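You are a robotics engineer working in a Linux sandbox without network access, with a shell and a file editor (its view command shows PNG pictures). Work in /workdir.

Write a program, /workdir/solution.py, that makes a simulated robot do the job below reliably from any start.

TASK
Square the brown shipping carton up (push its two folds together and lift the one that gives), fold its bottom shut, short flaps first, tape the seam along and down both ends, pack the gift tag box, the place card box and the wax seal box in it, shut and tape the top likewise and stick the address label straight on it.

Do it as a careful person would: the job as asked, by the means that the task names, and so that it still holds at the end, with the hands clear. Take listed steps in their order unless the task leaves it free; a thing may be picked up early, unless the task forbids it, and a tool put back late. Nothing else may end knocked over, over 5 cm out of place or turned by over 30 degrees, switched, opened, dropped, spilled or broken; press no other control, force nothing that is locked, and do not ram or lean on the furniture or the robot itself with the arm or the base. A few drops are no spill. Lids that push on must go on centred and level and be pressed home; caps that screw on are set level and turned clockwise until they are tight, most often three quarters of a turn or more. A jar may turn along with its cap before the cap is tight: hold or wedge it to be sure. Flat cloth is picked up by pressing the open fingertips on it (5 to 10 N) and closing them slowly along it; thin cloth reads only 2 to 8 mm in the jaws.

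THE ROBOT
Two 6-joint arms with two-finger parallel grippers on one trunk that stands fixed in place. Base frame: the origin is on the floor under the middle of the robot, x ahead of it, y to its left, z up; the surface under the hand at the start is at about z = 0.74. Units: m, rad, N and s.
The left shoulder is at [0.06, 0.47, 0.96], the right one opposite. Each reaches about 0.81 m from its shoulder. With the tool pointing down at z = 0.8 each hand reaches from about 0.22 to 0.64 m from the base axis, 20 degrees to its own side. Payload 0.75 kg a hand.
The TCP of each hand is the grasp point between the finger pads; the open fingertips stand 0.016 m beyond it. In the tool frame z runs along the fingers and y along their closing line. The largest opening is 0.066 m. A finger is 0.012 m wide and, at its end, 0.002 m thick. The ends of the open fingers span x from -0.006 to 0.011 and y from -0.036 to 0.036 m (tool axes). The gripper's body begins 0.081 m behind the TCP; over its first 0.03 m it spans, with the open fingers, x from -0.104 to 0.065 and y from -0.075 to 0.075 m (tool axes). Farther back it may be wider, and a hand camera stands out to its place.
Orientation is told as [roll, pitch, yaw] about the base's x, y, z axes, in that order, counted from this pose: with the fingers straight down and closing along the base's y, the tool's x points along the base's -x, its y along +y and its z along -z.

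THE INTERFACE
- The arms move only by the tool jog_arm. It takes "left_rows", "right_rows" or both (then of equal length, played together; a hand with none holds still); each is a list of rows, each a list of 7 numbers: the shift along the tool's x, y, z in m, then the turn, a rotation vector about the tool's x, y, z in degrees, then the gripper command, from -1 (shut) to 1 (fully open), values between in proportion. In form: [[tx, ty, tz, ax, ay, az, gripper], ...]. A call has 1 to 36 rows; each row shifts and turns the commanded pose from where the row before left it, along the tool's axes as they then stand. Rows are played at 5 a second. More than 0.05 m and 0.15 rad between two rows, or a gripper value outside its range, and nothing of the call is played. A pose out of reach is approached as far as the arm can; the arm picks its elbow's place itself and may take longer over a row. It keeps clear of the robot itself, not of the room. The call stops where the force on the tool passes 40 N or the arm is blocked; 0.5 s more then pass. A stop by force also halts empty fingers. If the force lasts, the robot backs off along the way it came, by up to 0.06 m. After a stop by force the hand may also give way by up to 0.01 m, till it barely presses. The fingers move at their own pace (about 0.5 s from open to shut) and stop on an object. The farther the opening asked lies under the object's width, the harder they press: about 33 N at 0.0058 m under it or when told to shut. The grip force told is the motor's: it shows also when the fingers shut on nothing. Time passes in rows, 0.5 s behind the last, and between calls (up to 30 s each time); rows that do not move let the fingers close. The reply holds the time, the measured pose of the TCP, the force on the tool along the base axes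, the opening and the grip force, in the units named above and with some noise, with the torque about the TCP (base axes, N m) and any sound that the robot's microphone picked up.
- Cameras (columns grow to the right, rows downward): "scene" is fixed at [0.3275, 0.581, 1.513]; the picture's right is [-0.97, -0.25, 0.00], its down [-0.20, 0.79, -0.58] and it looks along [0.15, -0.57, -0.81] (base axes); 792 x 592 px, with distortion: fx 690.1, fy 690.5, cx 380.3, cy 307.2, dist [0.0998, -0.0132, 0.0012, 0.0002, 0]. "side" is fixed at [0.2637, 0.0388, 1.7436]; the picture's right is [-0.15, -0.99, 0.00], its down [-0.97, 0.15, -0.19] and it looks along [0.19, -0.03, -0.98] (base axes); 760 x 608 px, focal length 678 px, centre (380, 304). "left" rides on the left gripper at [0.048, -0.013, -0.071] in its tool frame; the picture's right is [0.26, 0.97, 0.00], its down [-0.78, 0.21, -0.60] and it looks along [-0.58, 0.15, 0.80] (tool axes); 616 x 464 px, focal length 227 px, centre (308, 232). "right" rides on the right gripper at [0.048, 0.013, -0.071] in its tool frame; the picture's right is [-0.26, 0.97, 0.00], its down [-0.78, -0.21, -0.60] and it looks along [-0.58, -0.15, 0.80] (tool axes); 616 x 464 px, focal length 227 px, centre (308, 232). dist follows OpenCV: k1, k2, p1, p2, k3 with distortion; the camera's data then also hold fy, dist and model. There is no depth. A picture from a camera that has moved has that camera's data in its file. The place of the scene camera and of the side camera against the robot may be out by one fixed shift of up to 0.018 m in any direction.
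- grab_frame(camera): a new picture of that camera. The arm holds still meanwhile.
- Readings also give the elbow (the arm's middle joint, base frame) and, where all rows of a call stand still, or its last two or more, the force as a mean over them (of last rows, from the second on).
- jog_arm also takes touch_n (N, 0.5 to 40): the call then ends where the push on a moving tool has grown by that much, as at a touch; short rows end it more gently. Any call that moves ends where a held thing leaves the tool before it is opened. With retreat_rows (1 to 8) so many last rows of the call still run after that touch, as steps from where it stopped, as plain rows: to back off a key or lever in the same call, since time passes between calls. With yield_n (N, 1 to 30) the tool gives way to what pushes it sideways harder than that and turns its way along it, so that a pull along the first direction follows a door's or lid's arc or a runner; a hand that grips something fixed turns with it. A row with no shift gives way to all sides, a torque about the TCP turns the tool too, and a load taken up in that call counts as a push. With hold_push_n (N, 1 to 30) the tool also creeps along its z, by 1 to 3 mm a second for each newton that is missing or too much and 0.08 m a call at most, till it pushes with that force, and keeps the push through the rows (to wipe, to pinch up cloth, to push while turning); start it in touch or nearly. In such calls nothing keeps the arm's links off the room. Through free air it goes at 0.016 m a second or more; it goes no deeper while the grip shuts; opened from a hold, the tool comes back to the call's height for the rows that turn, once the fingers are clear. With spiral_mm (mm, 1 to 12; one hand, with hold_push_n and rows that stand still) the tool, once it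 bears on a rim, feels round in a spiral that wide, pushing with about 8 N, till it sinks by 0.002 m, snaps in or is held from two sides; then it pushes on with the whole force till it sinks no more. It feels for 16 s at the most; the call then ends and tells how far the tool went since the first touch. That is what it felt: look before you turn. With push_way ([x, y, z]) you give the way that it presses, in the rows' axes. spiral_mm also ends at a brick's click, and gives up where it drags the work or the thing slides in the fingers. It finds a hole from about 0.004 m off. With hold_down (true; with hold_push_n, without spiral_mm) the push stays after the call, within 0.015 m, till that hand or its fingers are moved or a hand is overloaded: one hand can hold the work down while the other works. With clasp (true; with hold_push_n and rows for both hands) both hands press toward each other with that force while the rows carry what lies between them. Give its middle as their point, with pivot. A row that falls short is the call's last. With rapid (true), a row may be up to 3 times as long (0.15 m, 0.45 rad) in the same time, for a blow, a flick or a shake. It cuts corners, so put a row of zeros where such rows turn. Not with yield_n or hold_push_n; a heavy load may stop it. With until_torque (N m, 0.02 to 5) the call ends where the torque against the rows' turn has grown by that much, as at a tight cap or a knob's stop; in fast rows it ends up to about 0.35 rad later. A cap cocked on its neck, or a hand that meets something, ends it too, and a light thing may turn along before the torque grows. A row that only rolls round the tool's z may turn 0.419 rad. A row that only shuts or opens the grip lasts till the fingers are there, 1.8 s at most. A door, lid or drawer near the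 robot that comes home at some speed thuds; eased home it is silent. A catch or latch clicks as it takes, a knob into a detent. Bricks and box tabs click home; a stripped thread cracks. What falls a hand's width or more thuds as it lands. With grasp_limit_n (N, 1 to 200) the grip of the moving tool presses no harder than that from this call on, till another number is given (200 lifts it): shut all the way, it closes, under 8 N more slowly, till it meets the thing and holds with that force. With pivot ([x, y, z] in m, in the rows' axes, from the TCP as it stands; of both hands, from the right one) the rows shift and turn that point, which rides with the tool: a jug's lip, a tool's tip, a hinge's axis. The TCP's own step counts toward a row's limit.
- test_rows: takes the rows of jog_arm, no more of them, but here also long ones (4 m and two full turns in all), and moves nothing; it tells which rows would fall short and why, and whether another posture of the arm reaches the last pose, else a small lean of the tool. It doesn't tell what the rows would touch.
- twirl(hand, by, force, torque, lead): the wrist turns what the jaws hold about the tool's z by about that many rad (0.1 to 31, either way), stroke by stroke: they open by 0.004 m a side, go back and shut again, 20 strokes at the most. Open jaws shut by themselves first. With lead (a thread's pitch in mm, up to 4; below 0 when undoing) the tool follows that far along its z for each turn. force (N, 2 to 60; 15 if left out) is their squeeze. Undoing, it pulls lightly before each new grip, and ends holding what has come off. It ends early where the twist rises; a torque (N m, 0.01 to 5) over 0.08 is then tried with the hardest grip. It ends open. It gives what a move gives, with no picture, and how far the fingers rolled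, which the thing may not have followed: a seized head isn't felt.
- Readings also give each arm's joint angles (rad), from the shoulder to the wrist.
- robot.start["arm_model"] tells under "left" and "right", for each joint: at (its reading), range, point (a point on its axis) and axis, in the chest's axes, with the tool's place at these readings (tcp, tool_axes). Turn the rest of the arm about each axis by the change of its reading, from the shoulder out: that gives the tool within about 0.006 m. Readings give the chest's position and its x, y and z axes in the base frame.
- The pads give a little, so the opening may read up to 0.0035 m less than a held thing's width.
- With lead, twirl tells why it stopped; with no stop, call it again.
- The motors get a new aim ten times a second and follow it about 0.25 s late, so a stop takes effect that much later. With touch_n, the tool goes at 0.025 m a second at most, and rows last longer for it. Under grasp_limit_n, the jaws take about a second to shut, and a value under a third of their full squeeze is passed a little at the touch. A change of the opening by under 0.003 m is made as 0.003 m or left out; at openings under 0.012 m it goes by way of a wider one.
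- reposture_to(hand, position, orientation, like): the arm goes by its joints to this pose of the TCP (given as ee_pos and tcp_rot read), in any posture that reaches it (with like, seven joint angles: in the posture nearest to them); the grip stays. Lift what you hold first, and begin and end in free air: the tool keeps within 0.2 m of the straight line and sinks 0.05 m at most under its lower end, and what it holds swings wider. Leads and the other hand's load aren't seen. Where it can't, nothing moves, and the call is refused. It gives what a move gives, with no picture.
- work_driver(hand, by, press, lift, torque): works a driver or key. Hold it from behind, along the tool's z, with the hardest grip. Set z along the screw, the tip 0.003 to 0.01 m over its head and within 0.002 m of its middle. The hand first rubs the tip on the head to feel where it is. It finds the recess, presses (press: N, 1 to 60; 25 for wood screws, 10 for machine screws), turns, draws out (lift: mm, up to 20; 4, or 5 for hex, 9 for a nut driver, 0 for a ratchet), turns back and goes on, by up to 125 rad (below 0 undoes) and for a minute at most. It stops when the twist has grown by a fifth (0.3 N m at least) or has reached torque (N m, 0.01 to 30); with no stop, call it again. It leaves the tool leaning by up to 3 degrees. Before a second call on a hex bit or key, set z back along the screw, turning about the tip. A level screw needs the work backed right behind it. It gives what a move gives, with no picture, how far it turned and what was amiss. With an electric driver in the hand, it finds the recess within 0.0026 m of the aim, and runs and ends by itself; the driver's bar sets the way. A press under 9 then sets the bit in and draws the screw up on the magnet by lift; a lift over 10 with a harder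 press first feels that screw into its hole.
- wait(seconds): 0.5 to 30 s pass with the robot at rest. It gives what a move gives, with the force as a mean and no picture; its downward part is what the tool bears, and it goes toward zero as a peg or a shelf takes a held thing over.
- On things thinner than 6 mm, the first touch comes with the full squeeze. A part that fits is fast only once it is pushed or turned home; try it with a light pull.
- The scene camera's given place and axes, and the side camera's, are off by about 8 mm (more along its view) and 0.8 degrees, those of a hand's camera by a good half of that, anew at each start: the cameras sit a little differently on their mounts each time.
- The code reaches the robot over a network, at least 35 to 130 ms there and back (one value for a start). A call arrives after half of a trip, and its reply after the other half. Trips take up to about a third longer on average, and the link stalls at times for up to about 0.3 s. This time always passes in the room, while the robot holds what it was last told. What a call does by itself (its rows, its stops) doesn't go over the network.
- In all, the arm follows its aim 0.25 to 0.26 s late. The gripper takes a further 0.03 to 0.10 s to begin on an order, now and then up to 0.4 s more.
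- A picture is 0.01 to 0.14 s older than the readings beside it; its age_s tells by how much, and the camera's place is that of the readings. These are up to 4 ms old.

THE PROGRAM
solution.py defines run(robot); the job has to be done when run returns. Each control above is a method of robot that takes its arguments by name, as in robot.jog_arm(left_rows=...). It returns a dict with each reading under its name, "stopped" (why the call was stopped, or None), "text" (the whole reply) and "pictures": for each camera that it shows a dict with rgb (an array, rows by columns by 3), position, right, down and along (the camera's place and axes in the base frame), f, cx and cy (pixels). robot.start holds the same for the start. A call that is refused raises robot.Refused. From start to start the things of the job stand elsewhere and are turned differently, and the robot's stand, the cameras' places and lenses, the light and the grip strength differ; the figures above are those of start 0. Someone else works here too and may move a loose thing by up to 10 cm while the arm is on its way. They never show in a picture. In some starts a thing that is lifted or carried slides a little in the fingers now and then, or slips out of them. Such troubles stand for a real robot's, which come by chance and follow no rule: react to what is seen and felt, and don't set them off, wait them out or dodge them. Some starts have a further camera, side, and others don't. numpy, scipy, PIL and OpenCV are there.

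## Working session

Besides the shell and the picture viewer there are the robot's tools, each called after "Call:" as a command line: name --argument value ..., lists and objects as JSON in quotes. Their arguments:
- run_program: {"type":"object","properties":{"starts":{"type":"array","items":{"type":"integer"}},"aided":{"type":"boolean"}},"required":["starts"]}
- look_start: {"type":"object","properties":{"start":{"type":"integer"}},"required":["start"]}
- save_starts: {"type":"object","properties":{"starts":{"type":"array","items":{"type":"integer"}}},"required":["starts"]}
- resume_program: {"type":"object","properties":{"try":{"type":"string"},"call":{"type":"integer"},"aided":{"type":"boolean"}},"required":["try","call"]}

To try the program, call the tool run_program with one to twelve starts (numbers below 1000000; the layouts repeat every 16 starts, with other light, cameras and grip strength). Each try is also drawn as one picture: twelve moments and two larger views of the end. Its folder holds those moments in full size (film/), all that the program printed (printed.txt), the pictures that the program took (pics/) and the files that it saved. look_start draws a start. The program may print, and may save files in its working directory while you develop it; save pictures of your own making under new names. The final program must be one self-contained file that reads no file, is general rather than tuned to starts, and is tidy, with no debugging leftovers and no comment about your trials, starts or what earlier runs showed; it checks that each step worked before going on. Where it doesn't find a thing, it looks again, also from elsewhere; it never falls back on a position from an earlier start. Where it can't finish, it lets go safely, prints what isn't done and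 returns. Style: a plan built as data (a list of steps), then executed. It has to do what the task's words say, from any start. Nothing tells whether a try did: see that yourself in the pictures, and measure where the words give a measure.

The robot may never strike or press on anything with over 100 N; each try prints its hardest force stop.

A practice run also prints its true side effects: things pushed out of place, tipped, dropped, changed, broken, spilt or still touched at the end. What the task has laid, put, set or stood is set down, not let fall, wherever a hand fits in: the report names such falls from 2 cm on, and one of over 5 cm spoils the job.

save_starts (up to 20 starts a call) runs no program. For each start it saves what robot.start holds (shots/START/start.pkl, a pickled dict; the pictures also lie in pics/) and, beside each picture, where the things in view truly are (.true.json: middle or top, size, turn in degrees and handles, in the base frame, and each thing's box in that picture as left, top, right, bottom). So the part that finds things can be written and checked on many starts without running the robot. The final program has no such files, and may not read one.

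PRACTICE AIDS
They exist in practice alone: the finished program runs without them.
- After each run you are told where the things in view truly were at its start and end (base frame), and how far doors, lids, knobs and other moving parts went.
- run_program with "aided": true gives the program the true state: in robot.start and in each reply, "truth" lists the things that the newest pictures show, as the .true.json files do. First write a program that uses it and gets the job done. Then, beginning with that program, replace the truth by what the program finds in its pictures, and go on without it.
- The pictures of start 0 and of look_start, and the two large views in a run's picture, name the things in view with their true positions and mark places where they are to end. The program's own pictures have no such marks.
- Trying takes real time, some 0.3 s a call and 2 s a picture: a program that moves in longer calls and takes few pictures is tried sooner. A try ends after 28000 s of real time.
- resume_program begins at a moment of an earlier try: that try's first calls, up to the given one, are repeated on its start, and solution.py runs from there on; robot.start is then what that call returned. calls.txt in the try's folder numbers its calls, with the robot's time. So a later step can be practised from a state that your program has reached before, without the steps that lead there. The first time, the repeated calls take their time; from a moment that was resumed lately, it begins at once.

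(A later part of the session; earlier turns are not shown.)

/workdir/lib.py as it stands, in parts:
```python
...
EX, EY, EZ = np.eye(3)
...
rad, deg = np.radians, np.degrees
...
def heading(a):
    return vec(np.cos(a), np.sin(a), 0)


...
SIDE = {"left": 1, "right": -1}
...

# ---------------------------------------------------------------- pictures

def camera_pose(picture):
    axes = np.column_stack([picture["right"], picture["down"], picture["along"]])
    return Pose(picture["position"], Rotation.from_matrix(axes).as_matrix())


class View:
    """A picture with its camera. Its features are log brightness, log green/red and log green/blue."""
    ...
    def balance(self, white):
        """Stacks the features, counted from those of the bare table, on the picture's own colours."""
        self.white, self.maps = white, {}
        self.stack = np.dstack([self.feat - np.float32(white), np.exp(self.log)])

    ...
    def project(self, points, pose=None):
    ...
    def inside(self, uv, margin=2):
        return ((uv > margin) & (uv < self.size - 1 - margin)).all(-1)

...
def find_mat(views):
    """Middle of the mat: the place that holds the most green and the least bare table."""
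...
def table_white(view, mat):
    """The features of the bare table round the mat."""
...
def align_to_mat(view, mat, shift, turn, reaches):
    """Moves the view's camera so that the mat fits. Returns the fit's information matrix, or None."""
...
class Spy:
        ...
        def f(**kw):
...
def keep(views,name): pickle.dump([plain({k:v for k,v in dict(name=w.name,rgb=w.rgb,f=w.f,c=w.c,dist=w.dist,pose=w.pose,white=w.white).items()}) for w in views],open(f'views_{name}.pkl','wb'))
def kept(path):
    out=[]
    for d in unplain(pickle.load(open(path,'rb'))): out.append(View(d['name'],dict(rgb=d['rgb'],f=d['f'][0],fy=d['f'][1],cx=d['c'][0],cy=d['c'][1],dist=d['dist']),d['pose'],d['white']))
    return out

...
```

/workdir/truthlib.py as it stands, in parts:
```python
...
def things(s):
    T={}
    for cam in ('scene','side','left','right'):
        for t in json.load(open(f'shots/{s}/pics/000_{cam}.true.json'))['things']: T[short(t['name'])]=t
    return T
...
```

View /workdir/v/s.png

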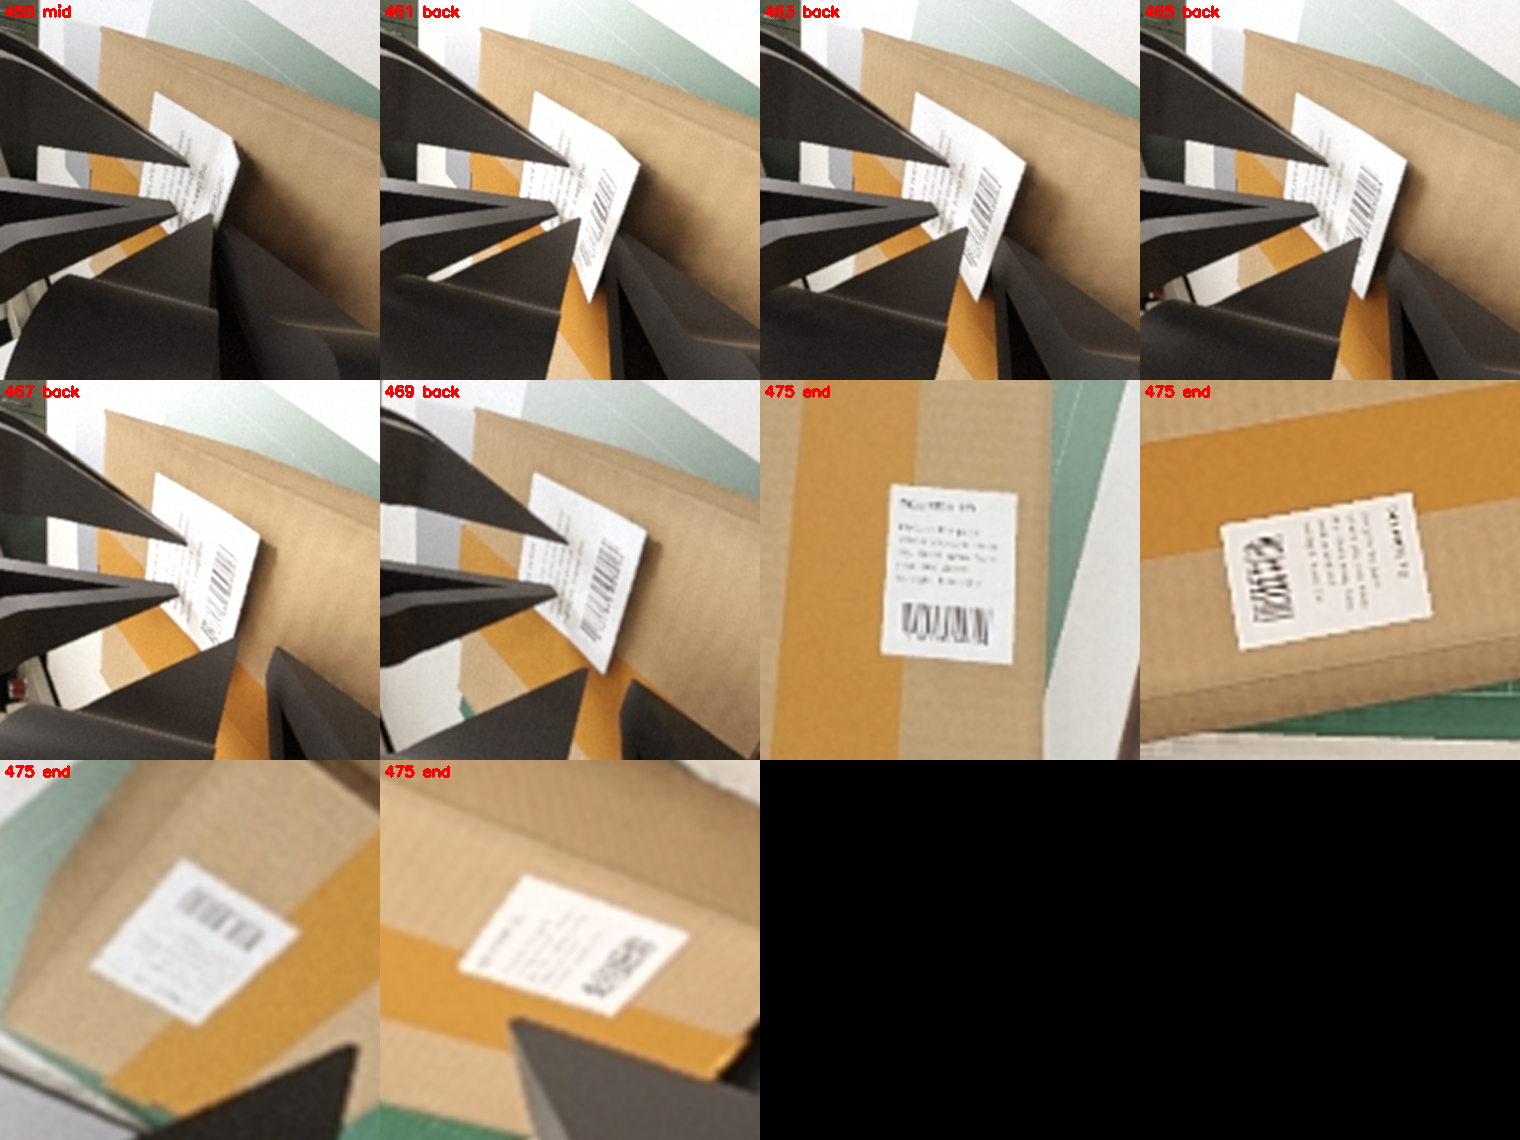

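```bash
cd /workdir
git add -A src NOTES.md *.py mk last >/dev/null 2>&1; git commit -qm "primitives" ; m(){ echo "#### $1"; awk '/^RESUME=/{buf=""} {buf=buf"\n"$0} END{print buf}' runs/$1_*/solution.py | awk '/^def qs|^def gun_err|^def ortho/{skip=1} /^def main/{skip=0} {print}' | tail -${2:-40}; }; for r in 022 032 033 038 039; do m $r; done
```

```text
#### 022

RESUME='/workdir/runs/017_start15/ck_cal.pkl'
def main(rig):
    L,R=rig.left,rig.right
    C=lying(rig.flat); u,v=C.R[:,0],C.R[:,1]; o=vec(*C.p[:2],TABLE)
    def tilt(d,t): return d*np.sin(rad(t))-EZ*np.cos(rad(t))
    def at(p,R,E): return Pose(p-R@E,R)
    EP,EM=vec(0.004,0,0.016),vec(-0.001,0,0.016)
    def RL(t): return aim(tilt(v,t),-u)
    def RR(t): return aim(tilt(-u,t),u)
    pl=o+0.025*u-0.13*v; pr=o+0.262*u-0.03*v
    L.grip=-1; R.grip=-1; T=43
    rig.swing({L:at(pl+0.08*EZ,RL(T),EP),R:at(pr+0.08*EZ,RR(14),EM)})
    rig.move({L:at(pl+0.02*EZ,RL(T),EP),R:at(pr+0.02*EZ,RR(14),EM)}); rig.settle(L,R); say(rig,'above')
    rig.move({L:at(pl+0.008*EZ,RL(T),EP),R:at(pr+0.004*EZ,RR(14),EM)},0.05); say(rig,'down'); snap(rig,'side'); tcarton()
    def th(): return TRUTH['C_left_wall']['now']
    rig.move({L:at(pl+0.016*v+0.008*EZ,RL(T),EP)},0.02); say(rig,'wedge',L); tcarton(); snap(rig,'left','side')
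    L.push=-8*EZ+1.5*v
    rig.move({L:at(pl+0.016*v+0.005*EZ,RL(T),EP)},0.02); say(rig,'press',L); tcarton(); snap(rig,'left','side')
    def arc(t,r=0.148): return o+(0.106+r*np.cos(rad(t)))*u+(r*np.sin(rad(t))-0.002)*EZ-0.03*v
    R.push=-3*u
    for t in (2,8,18,30,45,60):
        rig.move({R:at(arc(t),RR(14+t*0.8),EM)},0.05); say(rig,f'lift{t}',R); tcarton(th())
        if th()<t-12: snap(rig,'left','scene','side'); return
    def arc2(t,r=0.135): return o+0.105*u+0.0035*EZ+r*(np.cos(rad(t))*u+np.sin(rad(t))*EZ)+0.004*(np.sin(rad(t))*u-np.cos(rad(t))*EZ)-0.03*v
    R.push=-1*u
    snap(rig,'scene','side')
    checkpoint(rig,'sq')
    for top in (70,90,110,130,150):
        rig.move({R:[at(arc2(t),RR(60),TIP) for t in range(70,top+1,10)]},0.08); say(rig,f'to{top}',R); tcarton(th())
        if th()<30: return
        if top in (90,130): snap(rig,'scene','side')
        for t in range(top-10,30,-10):
            rig.move({R:at(arc2(t),RR(60),TIP)},0.1); print('  back',t,th())
            if th()>t+12: break
#### 032

RESUME='/workdir/runs/022_start15/ck_sq.pkl'
def tilt(d,t): return d*np.sin(rad(t))-EZ*np.cos(rad(t))
def main(rig):
    L,R=rig.left,rig.right
    C=lying(rig.flat); u,v=C.R[:,0],C.R[:,1]; o=vec(*C.p[:2],TABLE)
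    off=vec(0.4825,0.034,0)-C.p*vec(1,1,0); print('truth-world',off)
    def RR(t): return aim(tilt(-u,t),u)
    def arc2(t,r=0.135): return o+0.105*u+0.0035*EZ+r*(np.cos(rad(t))*u+np.sin(rad(t))*EZ)+0.004*(np.sin(rad(t))*u-np.cos(rad(t))*EZ)-0.005*v
    R.push=-2*u
    rig.move({R:[tips_at(arc2(t),RR(60)) for t in (70,80,90)]},0.08)
    g=L.goal; d=0.068*u
    L.push=-15*EZ+4*u; rig.move({L:g+0.001*u},0.05)
    L.push=-15*EZ+8*u
    rig.move({L:g+d,R:tips_at(arc2(90)+0.8*d,RR(60))},0.04); say(rig,'drag'); snap(rig,'side'); tcarton()
    L.push=-12*EZ; g=L.pose
    rig.move({L:g,R:[tips_at(arc2(t)+0.78*d,RR(60)) for t in range(100,136,7)]},0.08); rig.call('wait',seconds=8); say(rig,'bent'); snap(rig,'side'); tcarton()
    R.push=0*u
    rig.move({R:[tips_at(arc2(t)+0.78*d,RR(60)) for t in (120,105,90,75,65)]},0.1)
    L.push=0*EZ; rig.move({L:[g+0.005*EZ,g+(0.03*EZ-0.04*v)],R:R.goal+(0.05*u+0.03*EZ)},0.1)
    rig.move({L:L.goal+(0.12*EZ-0.02*v-0.05*u)})
    rig.swing({L:parked(L),R:parked(R)})
    shot(rig,'scene',o,0.5); shot(rig,'side',o,0.5); tcarton()
    P,sh,fl=truth_pose(C); rig.C=P+-off; rig.off=off; rig.shear=sh; print(rig.C.p,deg(rotvec(rig.C.R)),deg(sh))
    checkpoint(rig,'squared')
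#### 033

RESUME='/workdir/runs/032_start15/ck_squared.pkl'
def main(rig):
    L,R=rig.left,rig.right; W=vec(0.46,0,0)
    V=survey(rig,W); keep(V,'slant'); t=time.time()
    c,sc,sup=find_carton(V,'lying',rad(np.arange(10,101,15)),np.zeros(4),rig.mat,rad(-90)); print(cs(c),sc,sup,time.time()-t); tcarton()
    show(V,c.blocks(),c.level((0.03,0,0.05)))
    u,v=c.u,c.w; r=0.045
    p=c.pose((-0.105+r*np.cos(c.shear),0,r*np.sin(c.shear)+0.004)); RL=aim(slant(u,18),-u)
    rig.move({L:[tips_at(p+0.15*EZ-0.015*u,RL),tips_at(p-0.015*u,RL)]}); rig.settle(L)
    rig.move({L:tips_at(p+0.09*u,RL)},0.06); say(rig,'pushed',L)
    rig.move({L:tips_at(p+0.05*u+0.2*EZ,RL)})
    V=survey(rig,W)
    c,sc,sup=find_carton(V,'lying',rad(np.arange(10,101,15)),np.zeros(4),rig.mat,rad(-90)); print(cs(c),sc,sup); tcarton()
    show(V,c.blocks(),c.level((0.03,0,0.05)))
    rig.carton=c; checkpoint(rig,'pushed')
    o,u,v=c.level.p,c.u,c.w
    def wall(t,r=0.135): 
        a=rad(t); return tips_at(o+0.105*u+CARD*EZ+r*(np.cos(a)*u+np.sin(a)*EZ)+0.004*(np.sin(a)*u-np.cos(a)*EZ),aim(slant(-u,min(60,15+0.8*t)),u))
    EP=vec(0.008,0,0.016); RL=aim(slant(v,53),-EZ); pin=Pose(o-0.107*v+CARD*EZ-RL@EP,RL); L.point=EP
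    t0=deg(c.shear); R.grip=-1
    rig.move({L:[pin+(0.2*EZ-0.05*v),pin+(0.02*EZ-0.03*v)],R:[wall(t0)+(0.05*u+0.12*EZ),wall(t0)+0.04*u]}); rig.settle(L,R)
    rig.move({L:pin+0.008*EZ},0.08); rig.move({L:pin},0.04); L.push=-10*EZ; rig.move({L:pin+-0.001*EZ},0.02); say(rig,'pin',L); shot(rig,'left',pin.p,0.2,flip=True)
    R.push=-2*u
    rig.move({R:[wall(t) for t in np.linspace(t0,136,11)]},0.1); rig.call('wait',seconds=8); say(rig,'bent'); shot(rig,'side',o,0.5); tcarton()
    R.push=0*u
    rig.move({R:[wall(t) for t in (120,105,90,78)]},0.1)
    L.push=0*EZ; rig.move({L:[pin+0.008*EZ,pin+(0.03*EZ-0.04*v),pin+(0.2*EZ-0.06*v)],R:[R.goal,R.goal+(0.04*u+0.03*EZ),R.goal+(0.06*u+0.12*EZ)]})
    V=survey(rig,W); keep(V,'square')
    c,sc,sup=find_carton(V,'lying',rad(np.arange(10,101,15)),np.zeros(4),rig.mat,rad(-90)); print(cs(c),sc,sup); tcarton()
    show(V[2:],c.blocks(),c.level((0.0,0,0.08)))
    rig.carton=c; checkpoint(rig,'square')
#### 038

RESUME='/workdir/runs/017_start15/ck_cal.pkl'
def main(rig):
    L,R=rig.left,rig.right
    C=lying(rig.flat); u,v=C.R[:,0],C.R[:,1]; o=vec(*C.p[:2],TABLE)
    for a in (L,R): a.grip=0.5
    for name,vv,d in (('wall',0,-0.03*v),('flap',-0.08,0.03*v)):
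        P={L:tips_at(o-0.04*u+vv*v+0.007*EZ,aim(slant(u,20),-u)),R:tips_at(o+0.18*u+vv*v+0.007*EZ,aim(slant(-u,20),u))}
        rig.swing({a:p+0.08*EZ for a,p in P.items()}); rig.move({a:p+0.015*EZ for a,p in P.items()}); rig.settle(L,R)
        for a in P: a.push=-6*EZ
        rig.move(P,0.03); say(rig,name); tcarton()
        for k in (0.5,1):
            for a in P: a.push=-6*EZ+3*unit(d)
            rig.move({a:p+k*d for a,p in P.items()},0.03); say(rig,name); tcarton()
        for a in P: a.push=0*EZ
        rig.move({a:p+(d+0.05*EZ) for a,p in P.items()},0.1); tcarton()
#### 039

RESUME='/workdir/runs/033_start15/ck_square.pkl'
def main(rig):
    L,R=rig.left,rig.right
    c=Carton('lying',vec(0.5026,0.0175,rad(-84.3),rad(86.2)))
    u,v=c.u,c.w
    top=WIDTH*np.sin(c.shear)+CARD/2
    al=rad(25)
    G=tips_at(vec(-0.01,-0.1215+0.026,top),aim(vec(np.sin(al),np.cos(al),0),-vec(np.cos(al),-np.sin(al),0)))
    P0=c.pose@G; back=-0.045*P0.R[:,2]
    L.grip=0.2
    rig.swing({L:L.solve(P0+(back+0.08*EZ),vec(0,0,0,-2,1.3,1))}); rig.move({L:P0+back}); rig.settle(L)
    rig.move({L:P0},0.08); say(rig,'at',L); shot(rig,'scene',P0.p,0.4,'at')
    rig.grip({L:-1},3); say(rig,'grip',L); tcarton()
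    piv=vec(0,0.1215,-CARD); p0=c.pose(piv); p1=vec(0.44,0.03,TABLE)-0.078*v
    def held(th):
        Rm=c.pose.R@rot(-rad(th)*EX)
        s=np.clip(th/75,0,1)
        return Pose(p0+(p1-p0)*s-Rm@piv,Rm)@G
    for a,b in ((0,30),(30,60),(60,90)):
        rig.move({L:[held(t) for t in np.arange(a+5,b+1,5)]},0.1); say(rig,f'th{b}',L); shot(rig,'scene',vec(0.48,0,0.85),0.5,f'{b}'); tcarton()
    rig.grip({L:0.3},2); rig.move({L:L.goal+-0.06*L.goal.R[:,2]},0.1)
    views=survey(rig,vec(0.45,0.02))
    c,s=find_carton(views,'upturned',[rad(90)],[0]*4,vec(0.45,0.02),[c.x[2]]); print(cs(c),s); tcarton()
    show(views,c.blocks(),vec(0.45,0.02,0.85))
    rig.cx=c.x; checkpoint(rig,'stand')bash: git: command not found
```

```bash
cd /workdir && m(){ echo "#### $1"; awk '/^RESUME=/{buf=""} {buf=buf"\n"$0} END{print buf}' runs/$1_*/solution.py | tail -${2:-45} | cut -c1-230; }; for r in 052 053 055 058 059 060 061 062; do m $r; done
```

```text
#### 052
    def hand(a,th,back=0,off=0):
        F=(c.level+-back*w)@Pose(P,rot(-rad(th)*EX)); f=vec(a.side,0,0)
        G=F(vec(-a.side*(LENGTH/2+CARD+off)-0.057/np.tan(c.shear),-WIDTH+0.015,0.15))
        b=rad(10); z=a.side*u*np.cos(b)-EZ*np.sin(b)
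        return tips_at(G,aim(z,F.R@EY))
    def ez(tag): print(tag,[np.round((a.pose(TIP)-a.goal(TIP))*1e3,1) for a in A],[a.force for a in A],TRUTH['C_inside']['top'],[np.round(deg(a.aim)) for a in A])
    def press(F):
        for a in A: a.push=F*a.side*u
        rig.play({a:[a.aim]*2 for a in A})
    for a in A: a.grip=-1
    rig.swing({a:a.solve(hand(a,0,0,0.04)+0.1*EZ,vec(0,0,0,-1.3,-1.3,-1)) for a in A})
    rig.move({a:hand(a,0,0,0.015) for a in A}); rig.settle(L,R)
    rig.move({a:hand(a,0) for a in A},0.04); press(8); ez('clasp'); shot(rig,'scene',vec(0.44,0.04,0.88),0.6,'clasp')
    B=0.11
    rig.follow({a:[hand(a,t) for t in (4,8,12,16)] for a in A}); rig.move({a:hand(a,16,B) for a in A},0.1); ez('dragged'); shot(rig,'scene',vec(0.44,0.04,0.88),0.6,'dragged')
    rig.follow({a:[hand(a,t,B) for t in range(20,56,5)] for a in A}); ez('55'); shot(rig,'scene',vec(0.44,0.04,0.88),0.6,'55')
    rig.follow({a:[hand(a,t,B) for t in (60,65,70,75,80,84,87,90)] for a in A}); ez('90'); shot(rig,'scene',vec(0.44,0.04,0.88),0.6,'90')
    press(0)
    rig.move({a:[hand(a,90,B,0.025),hand(a,90,B,0.04)+0.12*EZ] for a in A})
    views=survey(rig,c.x); keep(views,'tipped'); tcarton()
    mid=c.level.p+(0.0785-B+FLAP+HEIGHT/2)*w
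    c,s=find_carton(views,'lying',[rad(90)],[0]*4,mid,[c.x[2]]); print(cs(c),s,mid); tcarton()
    show(views,c.blocks(),vec(0.45,0.02,0.85))
    rig.cx=c.x; checkpoint(rig,'tipped')
    u,v=c.u,c.w
    top=WIDTH*np.sin(c.shear)+CARD/2
    al=rad(25)
    G=tips_at(vec(-0.01,-0.1215+0.026,top),aim(vec(np.sin(al),np.cos(al),0),-vec(np.cos(al),-np.sin(al),0)))
    P0=c.pose@G; back=-0.045*P0.R[:,2]
    L.grip=0.2
    rig.swing({L:L.solve(P0+(back+0.08*EZ),vec(0,0,0,-2,1.3,1))}); rig.move({L:P0+back}); rig.settle(L)
    rig.move({L:P0},0.08); say(rig,'at',L); shot(rig,'scene',P0.p,0.4,'at')
    rig.grip({L:-1},3); say(rig,'grip',L); tcarton()
    piv=vec(0,0.049,-CARD); p0=c.pose(piv); p1=vec(0.41,0.0,TABLE)-0.078*v
    def held(th):
        Rm=c.pose.R@rot(-rad(th)*EX)
        s=np.clip((th-10)/55,0,1)
        return Pose(p0+(p1-p0)*s-Rm@piv,Rm)@G
    for a,b in ((0,45),(45,90)):
        rig.move({L:[held(t) for t in np.arange(a+5,b+1,5)]},0.1); say(rig,f'th{b}',L); shot(rig,'scene',vec(0.48,0,0.85),0.5,f'{b}'); tcarton()
    rig.grip({L:0.3},2); rig.move({L:L.goal+-0.06*L.goal.R[:,2]},0.1)
    views=survey(rig,vec(0.42,0.02)); keep(views,'upright')
    c,s=find_carton(views,'upright',[rad(90)],[0]*4,vec(0.42,0.02),[c.x[2]]); print(cs(c),s); tcarton()
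    show(views[1:2],c.blocks(),vec(0.42,0.02,0.85))
    rig.cx=c.x; checkpoint(rig,'upright')
#### 053
RESUME=(52,241)
def main(rig):
    L,R=rig.left,rig.right
    c=Carton('upturned',rig.cx); u,w=c.u,c.w
    P=vec(0,WIDTH/2+CARD,0); A=(L,R)
    def hand(a,th,back=0,off=0):
        F=(c.level+-back*w)@Pose(P,rot(-rad(th)*EX)); f=vec(a.side,0,0)
        G=F(vec(-a.side*(LENGTH/2+CARD+off)-0.057/np.tan(c.shear),-WIDTH+0.015,0.15))
        b=rad(10); z=a.side*u*np.cos(b)-EZ*np.sin(b)
        return tips_at(G,aim(z,F.R@EY))
    def ez(tag): print(tag,[np.round((a.pose(TIP)-a.goal(TIP))*1e3,1) for a in A],[a.force for a in A],TRUTH['C_inside']['top'],[np.round(deg(a.aim)) for a in A])
    def press(F):
        for a in A: a.push=F*a.side*u
        rig.play({a:[a.aim]*2 for a in A})
    B=0.15
    rig.move({a:hand(a,55,B) for a in A},0.08)
    rig.follow({a:[hand(a,t,B) for t in (60,65,70,75,80,84,87,90)] for a in A}); ez('90'); shot(rig,'scene',vec(0.44,0.04,0.88),0.6,'90')
    press(0)
    rig.move({a:[hand(a,90,B,0.025),hand(a,90,B,0.04)+0.12*EZ] for a in A})
    views=survey(rig,c.x); keep(views,'tipped'); tcarton()
    mid=c.level.p+(0.0785-B+FLAP+HEIGHT/2)*w
    c,s=find_carton(views,'lying',[rad(90)],[0]*4,mid,[c.x[2]]); print(cs(c),s,mid); tcarton()
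    show(views,c.blocks(),vec(0.45,0.02,0.85))
    rig.cx=c.x; checkpoint(rig,'tipped')
    u,v=c.u,c.w
    top=WIDTH*np.sin(c.shear)+CARD/2
    al=rad(25)
    G=tips_at(vec(-0.01,-0.1215+0.026,top),aim(vec(np.sin(al),np.cos(al),0),-vec(np.cos(al),-np.sin(al),0)))
    P0=c.pose@G; back=-0.045*P0.R[:,2]
    L.grip=0.2
    rig.swing({L:L.solve(P0+(back+0.08*EZ),vec(0,0,0,-2,1.3,1))}); rig.move({L:P0+back}); rig.settle(L)
    rig.move({L:P0},0.08); say(rig,'at',L); shot(rig,'scene',P0.p,0.4,'at')
    rig.grip({L:-1},3); say(rig,'grip',L); tcarton()
    piv=vec(0,0.049,-CARD); p0=c.pose(piv); p1=vec(0.41,0.0,TABLE)-0.078*v
    def held(th):
        Rm=c.pose.R@rot(-rad(th)*EX)
        s=np.clip((th-10)/55,0,1)
        return Pose(p0+(p1-p0)*s-Rm@piv,Rm)@G
    for a,b in ((0,45),(45,90)):
        rig.move({L:[held(t) for t in np.arange(a+5,b+1,5)]},0.1); say(rig,f'th{b}',L); shot(rig,'scene',vec(0.48,0,0.85),0.5,f'{b}'); tcarton()
    rig.grip({L:0.3},2); rig.move({L:L.goal+-0.06*L.goal.R[:,2]},0.1)
    views=survey(rig,vec(0.42,0.02)); keep(views,'upright')
    c,s=find_carton(views,'upright',[rad(90)],[0]*4,vec(0.42,0.02),[c.x[2]]); print(cs(c),s); tcarton()
    show(views[1:2],c.blocks(),vec(0.42,0.02,0.85))
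    rig.cx=c.x; checkpoint(rig,'upright')
#### 055

RESUME='/workdir/runs/053_start15/ck_upright.pkl'
def main(rig):
    L,R=rig.left,rig.right
    c=Carton('upright',rig.cx); off=vec(0.0055,-0.003,0)
    for name,ub,sig in (('gift_tag_box',0.056,18),('place_card_box',-0.054,-18),('wax_seal_box',0,0)):
        t=TRUTH[name]; size=vec(*t['size']); yaw=rad(t['yaw']); g=26
        wb=0.075-0.008-size[1]/2; d=0.042-wb
        hold=tips_at(vec(0,d,size[2]/2-0.012),aim(slant(EY,g),-EY))
        opts=[Pose(vec(*t['centre'])+off,rot((yaw+k*np.pi)*EZ))@hold for k in (0,1)]
        opts=[(P,R.solve(P,vec(0,0,0,0,1.3,0))) for P in opts]; print([None if q is None else np.round(deg(q)) for _,q in opts])
        P,q=max([o for o in opts if o[1] is not None],key=lambda o:o[1][2]+0.3*o[1][4])
        R.grip=1
        rig.swing({R:R.solve(P+vec(-0.03,0,0.12),q)}); rig.move({R:P+0.03*EZ}); rig.settle(R); rig.move({R:P},0.08); say(rig,'at',R)
        rig.grip({R:-1},6,grasp_limit_n=12); say(rig,'grip',R); print(rig.reply['right_grip_force'])
        rig.move({R:[P+0.04*EZ,P+vec(-0.09,0,0.2)]})
        def put(ub,sig,h,dw=0):
            s=rad(sig); zc=0.7475+size[0]/2*abs(np.sin(s))+size[2]/2*np.cos(s)-TABLE+h
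            return c.level@Pose(vec(ub,wb+dw,zc),rot(-s*EY))@hold
        rig.swing({R:R.solve(put(0,-12,0.185),vec(0,0,0,0,1.3,0))})
        rig.move({R:[put(0,-8,0.12),put(ub*0.6,sig,0.06)]},0.15); rig.settle(R); say(rig,'in',R); shot(rig,'side',c.level.p+0.1*EZ,0.4,'in')
        rig.move({R:put(ub,sig,0.03)},0.06); say(rig,'30',R); tcarton()
        for h in (0.02,0.01,0.002):
            rig.move({R:put(ub,sig,h)},0.04); say(rig,f'{h}',R); tcarton()
        shot(rig,'scene',c.level.p+0.1*EZ,0.4,'down'); shot(rig,'right',R.pose.p,0.2,'down',flip=True); print(TRUTH[name])
        rig.grip({R:min(1,(size[0]+0.008-0.002)/0.032-1)},3); say(rig,'open',R)
        rig.move({R:[put(ub*0.8,sig,0.03),put(ub*0.6,sig,0.06),put(0,-8,0.12),put(0,-12,0.17)]},0.1)
        rig.swing({R:watching(R,c.level.p)})
        shot(rig,'side',c.level.p+0.05*EZ,0.3,'out'); print(TRUTH[name]); tcarton()
    checkpoint(rig,'packed')
#### 058

RESUME='/workdir/runs/055_start15/ck_packed.pkl'
def main(cell):
    rig=cell; L,R=rig.left,rig.right
    cell.things['carton']=Carton('upright',rig.cx)
    def refit(fl,sp):
        cell.things['carton']=Carton('upright',np.r_[cell.carton.x[:4],rad(fl)]); cell.watch(cell.carton.x); V=cell.views()
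        c,s=cell.carton.fitted(V,[0.01,0.01,0.1,0.1,*sp]); print(cs(c),s); tcarton(); cell.things['carton']=c; return c,V
    def flaps(*v): cell.things['carton']=Carton('upright',np.r_[cell.carton.x[:4],rad(v)])
    c=cell.carton; mid=c.level.p+0.1*EZ
    ways=[short_way(c,a,100,0) for a in (L,R)]; L.grip=R.grip=-1
    cell.begin(*ways); cell.move({w.arm:w.path[2:] for w in ways},0.1); say(rig,'folded'); tcarton(); cell.call('wait',seconds=3)
    cell.move({w.arm:[p+0*EZ for p in w.path[:-6:-1]]+[w.path[-5]+0.05*EZ] for w in ways},0.15)
    c,V=refit([0,58,0,58],[0.1,0.2,0.1,0.2]); show(V[1:],c.blocks(),mid,0.3)
    if 'DRY' in os.environ: flaps(0,58,0,58); c=cell.carton
    checkpoint(rig,'pre')
    H,F=L,R; hold,short,near,far=holding_way(c,H),short_way(c,F,93,-0.02),long_way(c,F,0),long_way(c,H,2)
    print([(round(w.ease,2),w.choice) for w in (hold,short,near,far)])
    H.grip=1
    cell.begin(hold,short); say(rig,'begin')
    cell.move({H:hold.path[2:-2],F:short.path[2:]},0.08); say(rig,'folded'); tcarton(); flaps(0,93,0,93)
    cell.move({H:hold.path[-2:]},0.05); say(rig,'hold',H); tcarton(); shot(rig,H.hand,H.pose(TIP),0.13,'hold',flip=True)
    checkpoint(rig,'hold')
    cell.move({F:[F.goal+0.01*EZ,F.goal+(0.07*EZ-0.06*F.side*c.u)]},0.1); say(rig,'F off',H); tcarton(); shot(rig,H.hand,H.pose(TIP),0.13,'alone',flip=True)
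    cell.begin(near); cell.move({F:near.path[2:-3]},0.1); say(rig,'60'); shot(rig,'scene',mid,0.35,'60'); tcarton()
    cell.move({H:[H.goal+0.015*EZ,H.goal+(0.1*EZ-0.03*H.side*c.u)]},0.1)
    cell.move({F:near.path[-3:]+[near.path[-1].pushing(-11*EZ)]},0.1); say(rig,'90',F); shot(rig,'scene',mid,0.35,'90'); tcarton(); flaps(90,90,0,90)
    H.grip=-1; cell.begin(far); cell.move({H:far.path[2:]+[far.path[-1].pushing(-11*EZ)]},0.1); say(rig,'far'); shot(rig,'scene',mid,0.35,'far'); tcarton()
    cell.call('wait',seconds=6)
    cell.move({w.arm:[p+0*EZ for p in w.path[:-7:-1]]+[w.path[-6]+0.05*EZ] for w in (near,far)},0.1)
    c,V=refit([45,90,45,90],[0.2,0.01,0.2,0.01]); keep(V,'shut'); show(V[1:],c.blocks(),mid,0.35)
    checkpoint(rig,'top')
#### 059

RESUME='/workdir/runs/058_start15/ck_hold.pkl'
def main(cell):
    rig=cell; L,R=rig.left,rig.right
    def refit(fl,sp):
        cell.things['carton']=Carton('upright',np.r_[cell.carton.x[:4],rad(fl)]); cell.watch(cell.carton.x); V=cell.views()
        c,s=cell.carton.fitted(V,[0.01,0.01,0.1,0.1,*sp]); print(cs(c),s); tcarton(); cell.things['carton']=c; return c,V
    def flaps(*v): cell.things['carton']=Carton('upright',np.r_[cell.carton.x[:4],rad(v)])
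    c=cell.carton; mid=c.level.p+0.1*EZ
    H,F=L,R; near,far=pinching_way(c,F,0),pinching_way(c,H,2)
    print([(round(w.ease,2),w.choice,qs(w.q)) for w in (near,far)])
    cell.move({F:[F.goal+0.01*EZ,F.goal+(0.07*EZ-0.06*F.side*c.u)]},0.1)
    def clr(tag,a):
        A=arm_blocks(a,a.aim); print('   clr',tag,round(clearance(arm_blocks(L,L.aim),arm_blocks(R,R.aim))*1e3),round(clearance(A[8:],cell.carton.blocks())*1e3),qs(a.aim))
    for w,k in ((near,0),(far,2)):
        a=w.arm; a.grip=grip_for(0.03)
        cell.begin(w); cell.move({a:w.path[2]},0.08); clr('in',a); cell.grip(a,0,3,grasp_limit_n=200); say(rig,'pinch',a); tcarton(); shot(rig,'side',mid,0.35,'pinch')
        cell.move({a:w.path[3:6]},0.1); say(rig,'30',a); tcarton()
        cell.move({a:w.path[6:]},0.1); say(rig,'78',a); tcarton(); flaps(78,90,39*k,90); clr('78',a); shot(rig,'scene',mid,0.35,'78')
        if a is F: cell.move({H:[H.goal+0.015*EZ,H.goal+(0.1*EZ-0.03*H.side*c.u)]},0.1); tcarton()
    cell.call('wait',seconds=5); checkpoint(rig,'pinched')
    cell.move({w.arm:[p+0*EZ for p in w.path[:-5:-1]] for w in (near,far)},0.1); tcarton()
    L.grip=R.grip=grip_for(0.02); cell.stay([L,R],2)
    cell.move({a:a.goal+-0.05*a.goal.R[:,2] for a in (L,R)},0.1)
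    c,V=refit([45,90,45,90],[0.2,0.01,0.2,0.01]); keep(V,'shut'); show(V,c.blocks(),mid,0.35)
    checkpoint(rig,'top')
#### 060

RESUME='/workdir/runs/059_start15/ck_top.pkl'
def gun_err(cell,tag):
    g=TRUTH['red_tape_gun']; L=cell.left; P=L.pose@GUN_HOLD.inv(); off=vec(0.0055,-0.003,0); c=cell.carton
    def loc(p): return np.round(c.level.R.T@(p-c.top)*1e3).astype(int)
    e1=P.R.T@(vec(*g['centre'])+off-P((-0.035,-0.014,0))); e2=P.R.T@(vec(*g['handles'][0])+off-P((-0.129,-0.031,0))) if 'handles' in g else e1*0
    print(f'[{NCALL[0]}] {tag} roller',loc(P(ROLLER)),'miss',np.round(c.level.R.T@L.miss*1e3),'centre err',np.round(e1*1e3),'handle err',np.round(e2*1e3),g['yaw'],g['tilt'],'F',L.force,'q',qs(L.q),'gap',L.opening,'C',TRUTH['C_insi
def main(cell):
    L,R=cell.left,cell.right; c=cell.things['carton']=Carton('upright',cell.carton.x); H=GUN_HOLD
    g=TRUTH['red_tape_gun']; print(g); Rg=rot(rad(g['yaw'])*EZ); G=Pose(vec(*g['centre'])+Rg@vec(0.035,0.014,0)+vec(0.0055,-0.003,0),Rg)
    L.grip=0.4; R.grip=-1
    way=Way(L,[[G@H+0.12*EZ,G@H+0.045*EZ,G@H]]); cell.begin(way); cell.move({L:G@H},0.1)
    cell.grip(L,0,4); say(cell,'shut',L); gun_err(cell,'shut')
    L.load=(0.4,H.inv()((-0.005,-0.008,-0.003))); L.point=H.inv()(ROLLER); L.held=placed(H.inv(),GUN_BLOCKS)
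    cell.move({L:G@H+0.2*EZ},0.15); gun_err(cell,'lift')
    legs,worst=gun_legs(c,L,H); print('worst',worst)
    near=[arm_blocks(L,q) for q,_ in legs['over'][-3:]+legs['start'][::2]]
    ways=[(Way(R,[[flat_on(c,along,turn,-0.04,0.09),flat_on(c,along,turn,0.033,0.07),flat_on(c,along,turn,0.033,0,13),flat_on(c,along,turn,0.033,0,3),flat_on(c,along,turn,-0.042,0,3),flat_on(c,along,turn,-0.042,0,8)]]),along,turn)
    def room(w): return -1 if w.path is None else min(0.02,min(clearance(b,arm_blocks(R,R.trace(w.path[:3],w.q)[-1])) for b in near))+0.05*w.ease
    holder,along,turn=max(ways,key=lambda w:room(w[0])); print('holder',along,turn,room(holder),holder.ease)
    cell.travel({L:legs['wait'][0][0]}); gun_err(cell,'wait')
    cell.begin(holder); R.point=vec(-0.012,0,-0.012); keep(cell.views(),'held')
    cell.move({R:holder.path[2]},0.05); say(cell,'hold',R); tcarton()
    cell.glide({L:legs['over'][:-2]},0.15); cell.settle(L); cell.glide({L:legs['over'][-2:]},0.08); gun_err(cell,'beside'); checkpoint(cell,'beside')
    shot(cell,'side',c.top,0.4,'beside'); shot(cell,'scene',c.top,0.4,'beside')
    cell.glide({L:legs['start'][:2]},0.03); gun_err(cell,'wall')
    cell.glide({L:legs['start'][2:]},0.035); gun_err(cell,'top'); tcarton()
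    cell.move({R:holder.path[3:]},0.08)
    cell.glide({L:legs['along']},0.05); gun_err(cell,'along'); checkpoint(cell,'along')
    cell.move({R:holder.path[-1]+0.04*EZ},0.1); R.point=TIP; R.grip=1
    stop=Way(R,[[backstop(c,0.04)+0.07*EZ,backstop(c,0.015),backstop(c,0,3)]]); cell.begin(stop); cell.move({R:stop.path[2]},0.04); say(cell,'stop',R)
    q=R.aim; back=[(q,-f*c.u) for f in (3,5,7,8,8,8)]
    cell.glide({L:legs['down'][:4],R:back[:4]},0.03); gun_err(cell,'corner')
    cell.glide({L:legs['down'][4:]},0.03); gun_err(cell,'down'); say(cell,'stop',R); shot(cell,'scene',c.top-0.1*c.u,0.25,'down'); checkpoint(cell,'down')
    cell.glide({L:legs['cut']},0.06); gun_err(cell,'cut')
    cell.glide({L:legs['away'][:1],R:[(q,0*EZ)]},0.06); cell.glide({L:legs['away'][1:]},0.12); cell.move({R:stop.path[1::-1]})
    shot(cell,'right',c.top+0.1*c.u,0.25,'right end',flip=True); shot(cell,'scene',c.top-0.1*c.u,0.25,'left end')
    back=Way(L,[[G@H+0.2*EZ,G@H+0.03*EZ,G@H]]); cell.begin(back); L.load=(0,np.zeros(3)); cell.move({L:G@H},0.05)
    L.grip=0.4; cell.stay([L],4); L.held=[]; L.point=TIP; cell.move({L:G@H+0.12*EZ}); L.grip=1
    cell.watch(c.top); V=cell.views(); keep(V,'taped'); show(V,[],c.top,0.35,'end'); print(TRUTH['red_tape_gun']); tcarton(); checkpoint(cell,'taped')
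#### 061

RESUME=(60,380)
def gun_err(cell,tag,H):
    g=TRUTH['red_tape_gun']; L=cell.left; P=L.pose@H.inv(); off=vec(0.0055,-0.003,0); c=cell.carton
    def loc(p): return np.round(c.level.R.T@(p-c.top)*1e3).astype(int)
    e1=P.R.T@(vec(*g['centre'])+off-P((-0.0335,-0.0095,0)))
    print(f'[{NCALL[0]}] {tag} roller',loc(P(ROLLER)),'miss',np.round(c.level.R.T@L.miss*1e3),'err',np.round(e1*1e3),'skew',g['yaw']-round(deg(c.x[2])),g['tilt'],'F',L.force,'q',qs(L.q),'C',TRUTH['C_inside']['top'][:2],TRUTH['C_in
def main(cell):
    L,R=cell.left,cell.right; c=cell.carton; H=GUN_HOLD; G=level((0.5938,0.2934,rad(-92)))+0.029*EZ
    L.point=H.inv()(ROLLER); L.held=placed(H.inv(),GUN_BLOCKS)
    legs,worst=gun_legs(c,L,H); print('worst',worst)
    near=[arm_blocks(L,q) for q,_ in legs['over'][-3:]+legs['start'][::2]]
    ways=[(Way(R,[shutting_path(c,along,turn)]),along,turn) for along in (0.015,0.035,0.055) for turn in (-15,0,15)]
    def room(w): return -1 if w.path is None else min(0.02,min(clearance(b,arm_blocks(R,R.trace(w.path,w.q)[-1])) for b in near))+0.05*w.ease
    holder,along,turn=max(ways,key=lambda w:room(w[0])); print('holder',along,turn,room(holder),holder.ease)
    cell.travel({L:legs['wait'][0][0]}); gun_err(cell,'wait',H)
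    V=[cell.look(n) for n in ('scene','side','right')]; keep(V,'wait'); P=L.pose@H.inv()
    for vs in (V,V[:1],V[1:2],V[2:]):
        x,s=fit_outline(vs,lambda x:gun_model(P@Pose(x[:3],rot(x[3:]))),np.zeros(6),[0.004]*3+[0.03]*3,step=0.005); print('in hand',np.round(x[:3]*1e3,1),np.round(deg(x[3:]),1),round(s,2))
    cell.begin(holder); R.point=vec(-0.008,0,-0.002)
    cell.move({R:holder.path[2:]},0.05); say(cell,'hold',R); tcarton()
    V=[cell.look(n) for n in ('scene','side','right')]; keep(V,'held')
    c,s=Carton(c.stance,np.r_[c.x[:4],[np.pi/2]*4]).fitted(V,np.r_[0.01,0.01,0.05,0.01,[0.0]*4]); print(cs(c),s)
    if not os.environ.get('DRY'): cell.things['carton']=c
    c=cell.carton; show(V,c.blocks(),c.top,0.35,'held')
    legs,worst=gun_legs(c,L,H); print('worst',worst)
    cell.glide({L:legs['over'][:-2]},0.15); cell.settle(L); cell.glide({L:legs['over'][-2:]},0.08); gun_err(cell,'beside',H)
    cell.glide({L:legs['start'][:2]},0.03); gun_err(cell,'wall',H)
    cell.glide({L:legs['start'][2:]},0.035); gun_err(cell,'top',H); tcarton()
    cell.move({R:[flat_on(c,along,turn,*p) for p in ((0.012,0,3),(-0.042,0,3),(-0.042,0,8))]},0.08)
    cell.glide({L:legs['along']},0.05); gun_err(cell,'along',H)
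    cell.move({R:R.goal+0.04*EZ},0.1); R.point=TIP; R.grip=1
    stop=Way(R,[[backstop(c,0.04)+0.07*EZ,backstop(c,0.015),backstop(c,0,3)]]); cell.begin(stop); cell.move({R:stop.path[2]},0.04); say(cell,'stop',R)
    q=R.aim; back=[(q,-f*c.u) for f in (3,5,7,8,8,8)]
    cell.glide({L:legs['down'][:4],R:back[:4]},0.03); gun_err(cell,'corner',H)
    cell.glide({L:legs['down'][4:]},0.03); gun_err(cell,'down',H); say(cell,'stop',R); shot(cell,'scene',c.top-0.1*c.u,0.25,'down')
    cell.glide({L:legs['cut']},0.06); gun_err(cell,'cut',H)
    cell.glide({L:legs['away'][:1],R:[(q,0*EZ)]},0.06); cell.glide({L:legs['away'][1:]},0.12); cell.move({R:stop.path[1::-1]})
    shot(cell,'right',c.top+0.1*c.u,0.25,'right end',flip=True); shot(cell,'scene',c.top-0.1*c.u,0.25,'left end')
    back=Way(L,[[G@H+0.2*EZ,G@H+0.03*EZ,G@H]]); cell.begin(back); L.load=(0,np.zeros(3)); cell.move({L:G@H},0.05)
    L.grip=0.4; cell.stay([L],4); L.held=[]; L.point=TIP; cell.move({L:G@H+0.12*EZ}); L.grip=1
    cell.watch(c.top); V=cell.views(); keep(V,'taped'); show(V,[],c.top,0.35,'end'); print(TRUTH['red_tape_gun']); tcarton(); checkpoint(cell,'taped')
#### 062

RESUME=(61,391)
def gun_err(cell,tag,H):
    g=TRUTH['red_tape_gun']; L=cell.left; P=L.pose@H.inv(); off=vec(0.0055,-0.003,0); c=cell.carton
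    def loc(p): return np.round(c.level.R.T@(p-c.top)*1e3).astype(int)
    e1=P.R.T@(vec(*g['centre'])+off-P((-0.0335,-0.0095,0)))
    print(f'[{NCALL[0]}] {tag} roller',loc(P(ROLLER)),'miss',np.round(c.level.R.T@L.miss*1e3),'err',np.round(e1*1e3),'skew',g['yaw']-round(deg(c.x[2])),g['tilt'],'F',L.force,'q',qs(L.q),'C',TRUTH['C']['centre'][:2],TRUTH['C']['yaw
def main(cell):
    L,R=cell.left,cell.right; c=cell.carton; H=GUN_HOLD; G=level((0.5938,0.2934,rad(-92)))+0.029*EZ
    L.point=H.inv()(ROLLER); L.held=placed(H.inv(),GUN_BLOCKS)
    along,turn=0.035,0; c=cell.things['carton']=Carton('upright',np.r_[0.4136,0.0064,rad(vec(-75.6,92.9,90,90,90,90))])
    legs,worst=gun_legs(c,L,H); print('worst',worst)
    cell.glide({L:legs['over'][:-2]},0.15); cell.settle(L); cell.glide({L:legs['over'][-2:]},0.08); gun_err(cell,'beside',H)
    cell.glide({L:legs['start'][:2]},0.03); gun_err(cell,'wall',H)
    cell.glide({L:legs['start'][2:]},0.035); gun_err(cell,'top',H); tcarton()
    cell.move({R:[flat_on(c,along,turn,*p) for p in ((0.012,0,3),(-0.042,0,3),(-0.042,0,8))]},0.08)
    cell.glide({L:legs['along']},0.05); gun_err(cell,'along',H)
    cell.move({R:R.goal+0.04*EZ},0.1); R.point=TIP; R.grip=1
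    stop=Way(R,[[backstop(c,0.04)+0.07*EZ,backstop(c,0.015),backstop(c,0,1)]]); cell.begin(stop); cell.move({R:stop.path[2]},0.04); say(cell,'stop',R)
    q=R.aim; back=[(q,-f*c.u) for f in (2,6)]
    cell.glide({L:legs['edge']},0.03); gun_err(cell,'edge',H)
    cell.glide({L:legs['down'][:2],R:back},0.03); gun_err(cell,'corner',H)
    cell.glide({L:legs['down'][2:]},0.03); gun_err(cell,'down',H); say(cell,'stop',R)
    cell.glide({L:legs['cut']},0.06); gun_err(cell,'cut',H)
    cell.glide({L:legs['away'][:1],R:[(q,0*EZ)]},0.06); cell.glide({L:legs['away'][1:]},0.12); cell.move({R:stop.path[1::-1]})
    shot(cell,'right',c.top+0.1*c.u,0.25,'right end',flip=True)
    back=Way(L,[[G@H+0.2*EZ,G@H+0.03*EZ,G@H]]); cell.begin(back); L.load=(0,np.zeros(3)); cell.move({L:G@H},0.05)
    L.grip=0.4; cell.stay([L],4); L.held=[]; L.point=TIP; cell.move({L:G@H+0.12*EZ}); L.grip=1
    cell.watch(c.top); V=cell.views(); keep(V,'taped'); show(V,[],c.top,0.35,'end'); print(TRUTH['red_tape_gun']); tcarton(); checkpoint(cell,'taped')
```

```bash
cd /workdir && cat > offl.py <<'E'
# offline fixed-camera views of the saved starts
from truthlib import *
def fixed_views(s):
    path=f'/tmp/fv{s}.pkl'
    if not os.path.exists(path):
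        st=pickle.load(open(f'shots/{s}/start.pkl','rb'))
        V=[View(n,p,camera_pose(p)) for n,p in st['pictures'].items() if n not in SIDE]; mat=find_mat(V)
        for v in V: align_to_mat(v,mat,0.012,0.015,(25,12,6,3,2)); v.balance(table_white(v,mat))
        keep(V,'tmp'); os.replace('views_tmp.pkl',path); pickle.dump(mat,open(path+'m','wb'))
    return kept(path),pickle.load(open(path+'m','rb'))
E
cat > t.py <<'E'
from offl import *
C={}
for s in range(16):
    V,mat=fixed_views(s); T=things(s); B=[T[k] for k in ('gift_tag_box','place_card_box','wax_seal_box') if k in T]
    cen=np.mean([b['centre'] for b in B],0); bd=T.get('order_board'); c=T['C_inside']; u=heading(rad(c['yaw'])); o=np.array(c['top'])+0.0395*np.cross(EZ,u)
    print(s,[v.name for v in V],mat[:2],'flat',o[:2].round(3),c['yaw'],'board',bd and (bd['centre'][:2],bd['yaw'],(cen-bd['centre'])[:2].round(3)),[b['yaw'] for b in B],'gun',T['red_tape_gun']['centre'][:2],T['red_tape_gun']['yaw'])
    for b in B:
        for v in V:
            uv=v.project(np.array(b['centre']))
            if v.inside(uv,40):
                x,y=np.int32(uv); f=v.stack[y-30:y+30,x-30:x+30,:3].reshape(-1,3)
                a,bb=f[:,1],f[:,2]
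                sel={'gift':(a<-0.15)&(bb<-0.05),'plac':(a>0.25)&(bb<-0.25),'wax ':(a>0.2)&(bb>0.4)}[b['name'][:4]]
                if sel.sum()>50: C.setdefault(b['name'],[]).append(np.percentile(f[sel],(20,50,90),axis=0))
print({b['name']:b['size'] for b in B})
for k,v in C.items(): v=np.array(v); print(k,len(v),'median',np.median(v[:,1],0).round(2),'min',v[:,1].min(0).round(2),'max',v[:,1].max(0).round(2))
E
python3 t.py
```

```text
Traceback (most recent call last):
  File "/workdir/t.py", line 6, in <module>
    print(s,[v.name for v in V],mat[:2],'flat',o[:2].round(3),c['yaw'],'board',bd and (bd['centre'][:2],bd['yaw'],(cen-bd['centre'])[:2].round(3)),[b['yaw'] for b in B],'gun',T['red_tape_gun']['centre'][:2],T['red_tape_gun']['yaw'])
                                                                                                                                                                               ~^^^^^^^^^^^^^^^^
KeyError: 'red_tape_gun'
```

```bash
cd /workdir && sed -i "s/'gun',T\['red_tape_gun'\]\['centre'\]\[:2\],T\['red_tape_gun'\]\['yaw'\]/'gun',[(t['centre'][:2],t['yaw'],k) for k,t in T.items() if 'gun' in k]/" t.py && python3 t.py
```

```text
0 ['scene', 'side'] [0.52  0.096] flat [0.437 0.087] -69.0 board ([0.522, -0.31], 73.0, array([ 0.001, -0.003])) [73.0, 73.0, 73.0] gun []
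1 ['scene', 'side'] [0.608 0.136] flat [0.542 0.19 ] -104.0 board ([0.584, -0.286], 154.0, array([0.003, 0.001])) [154.0, 154.0, 154.0] gun []
2 ['scene', 'side'] [0.564 0.08 ] flat [0.495 0.14 ] -82.0 board ([0.467, -0.299], -111.0, array([-0.001,  0.002])) [-111.0, -111.0, -111.0] gun []
3 ['scene', 'side'] [0.52  0.092] flat [0.441 0.044] -81.0 board None [15.0, 15.0, 15.0] gun []
4 ['scene', 'side'] [0.476 0.08 ] flat [0.411 0.145] -94.0 board None [-39.0, -39.0, -39.0] gun []
5 ['scene', 'side'] [0.48  0.076] flat [0.41  0.087] -103.0 board ([0.455, -0.332], -17.0, array([-0.003, -0.001])) [-17.0, -17.0, -17.0] gun []
6 ['scene', 'side'] [ 0.452 -0.072] flat [0.437 0.011] -95.0 board None [-141.0, -141.0, -141.0] gun []
7 ['scene', 'side'] [0.5   0.032] flat [0.457 0.084] -97.0 board None [69.0, 69.0, 69.0] gun []
8 ['scene', 'side'] [ 0.452 -0.068] flat [ 0.422 -0.044] -82.0 board ([0.393, -0.491], -111.0, array([-0.   ,  0.003])) [-111.0, -111.0, -111.0] gun [([0.516, 0.278], -88.0, 'red_tape_gun')]
9 ['scene', 'side'] [ 0.472 -0.004] flat [0.39  0.014] -60.0 board ([0.415, -0.402], -104.0, array([-0.001,  0.003])) [-104.0, -104.0, -104.0] gun []
10 ['scene', 'side'] [0.512 0.032] flat [0.459 0.081] -95.0 board ([0.455, -0.36], 53.0, array([-0.   , -0.003])) [53.0, 53.0, 53.0] gun []
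11 ['scene', 'side'] [0.564 0.036] flat [0.49 0.05] -99.0 board None [-16.0, -16.0, -16.0] gun []
12 ['scene', 'side'] [0.456 0.08 ] flat [0.423 0.123] -83.0 board None [-155.0, -155.0, -155.0] gun []
13 ['scene', 'side'] [ 0.516 -0.028] flat [0.465 0.013] -88.0 board ([0.452, -0.406], 62.0, array([ 0.001, -0.003])) [62.0, 62.0, 62.0] gun []
14 ['scene', 'side'] [ 0.524 -0.02 ] flat [0.47  0.046] -95.0 board ([0.477, -0.376], -23.0, array([-0.003, -0.001])) [-23.0, -23.0, -23.0] gun []
15 ['scene', 'side'] [ 0.52 -0.02] flat [0.482 0.034] -87.0 board None [-165.0, -165.0, -165.0] gun [([0.58, 0.33], -90.0, 'red_tape_gun')]
{'gift tag box': [0.05, 0.085, 0.032], 'place card box': [0.054, 0.1, 0.03], 'wax seal box': [0.045, 0.06, 0.036]}
gift tag box 31 median [-0.34 -0.25 -0.13] min [-0.75 -0.44 -0.18] max [-0.09 -0.16 -0.09]
place card box 31 median [-0.55  0.35 -0.41] min [-1.28  0.28 -0.55] max [-0.41  0.43 -0.33]
wax seal box 29 median [-1.1   0.45  0.5 ] min [-1.46  0.31  0.41] max [-0.58  0.51  0.58]
```

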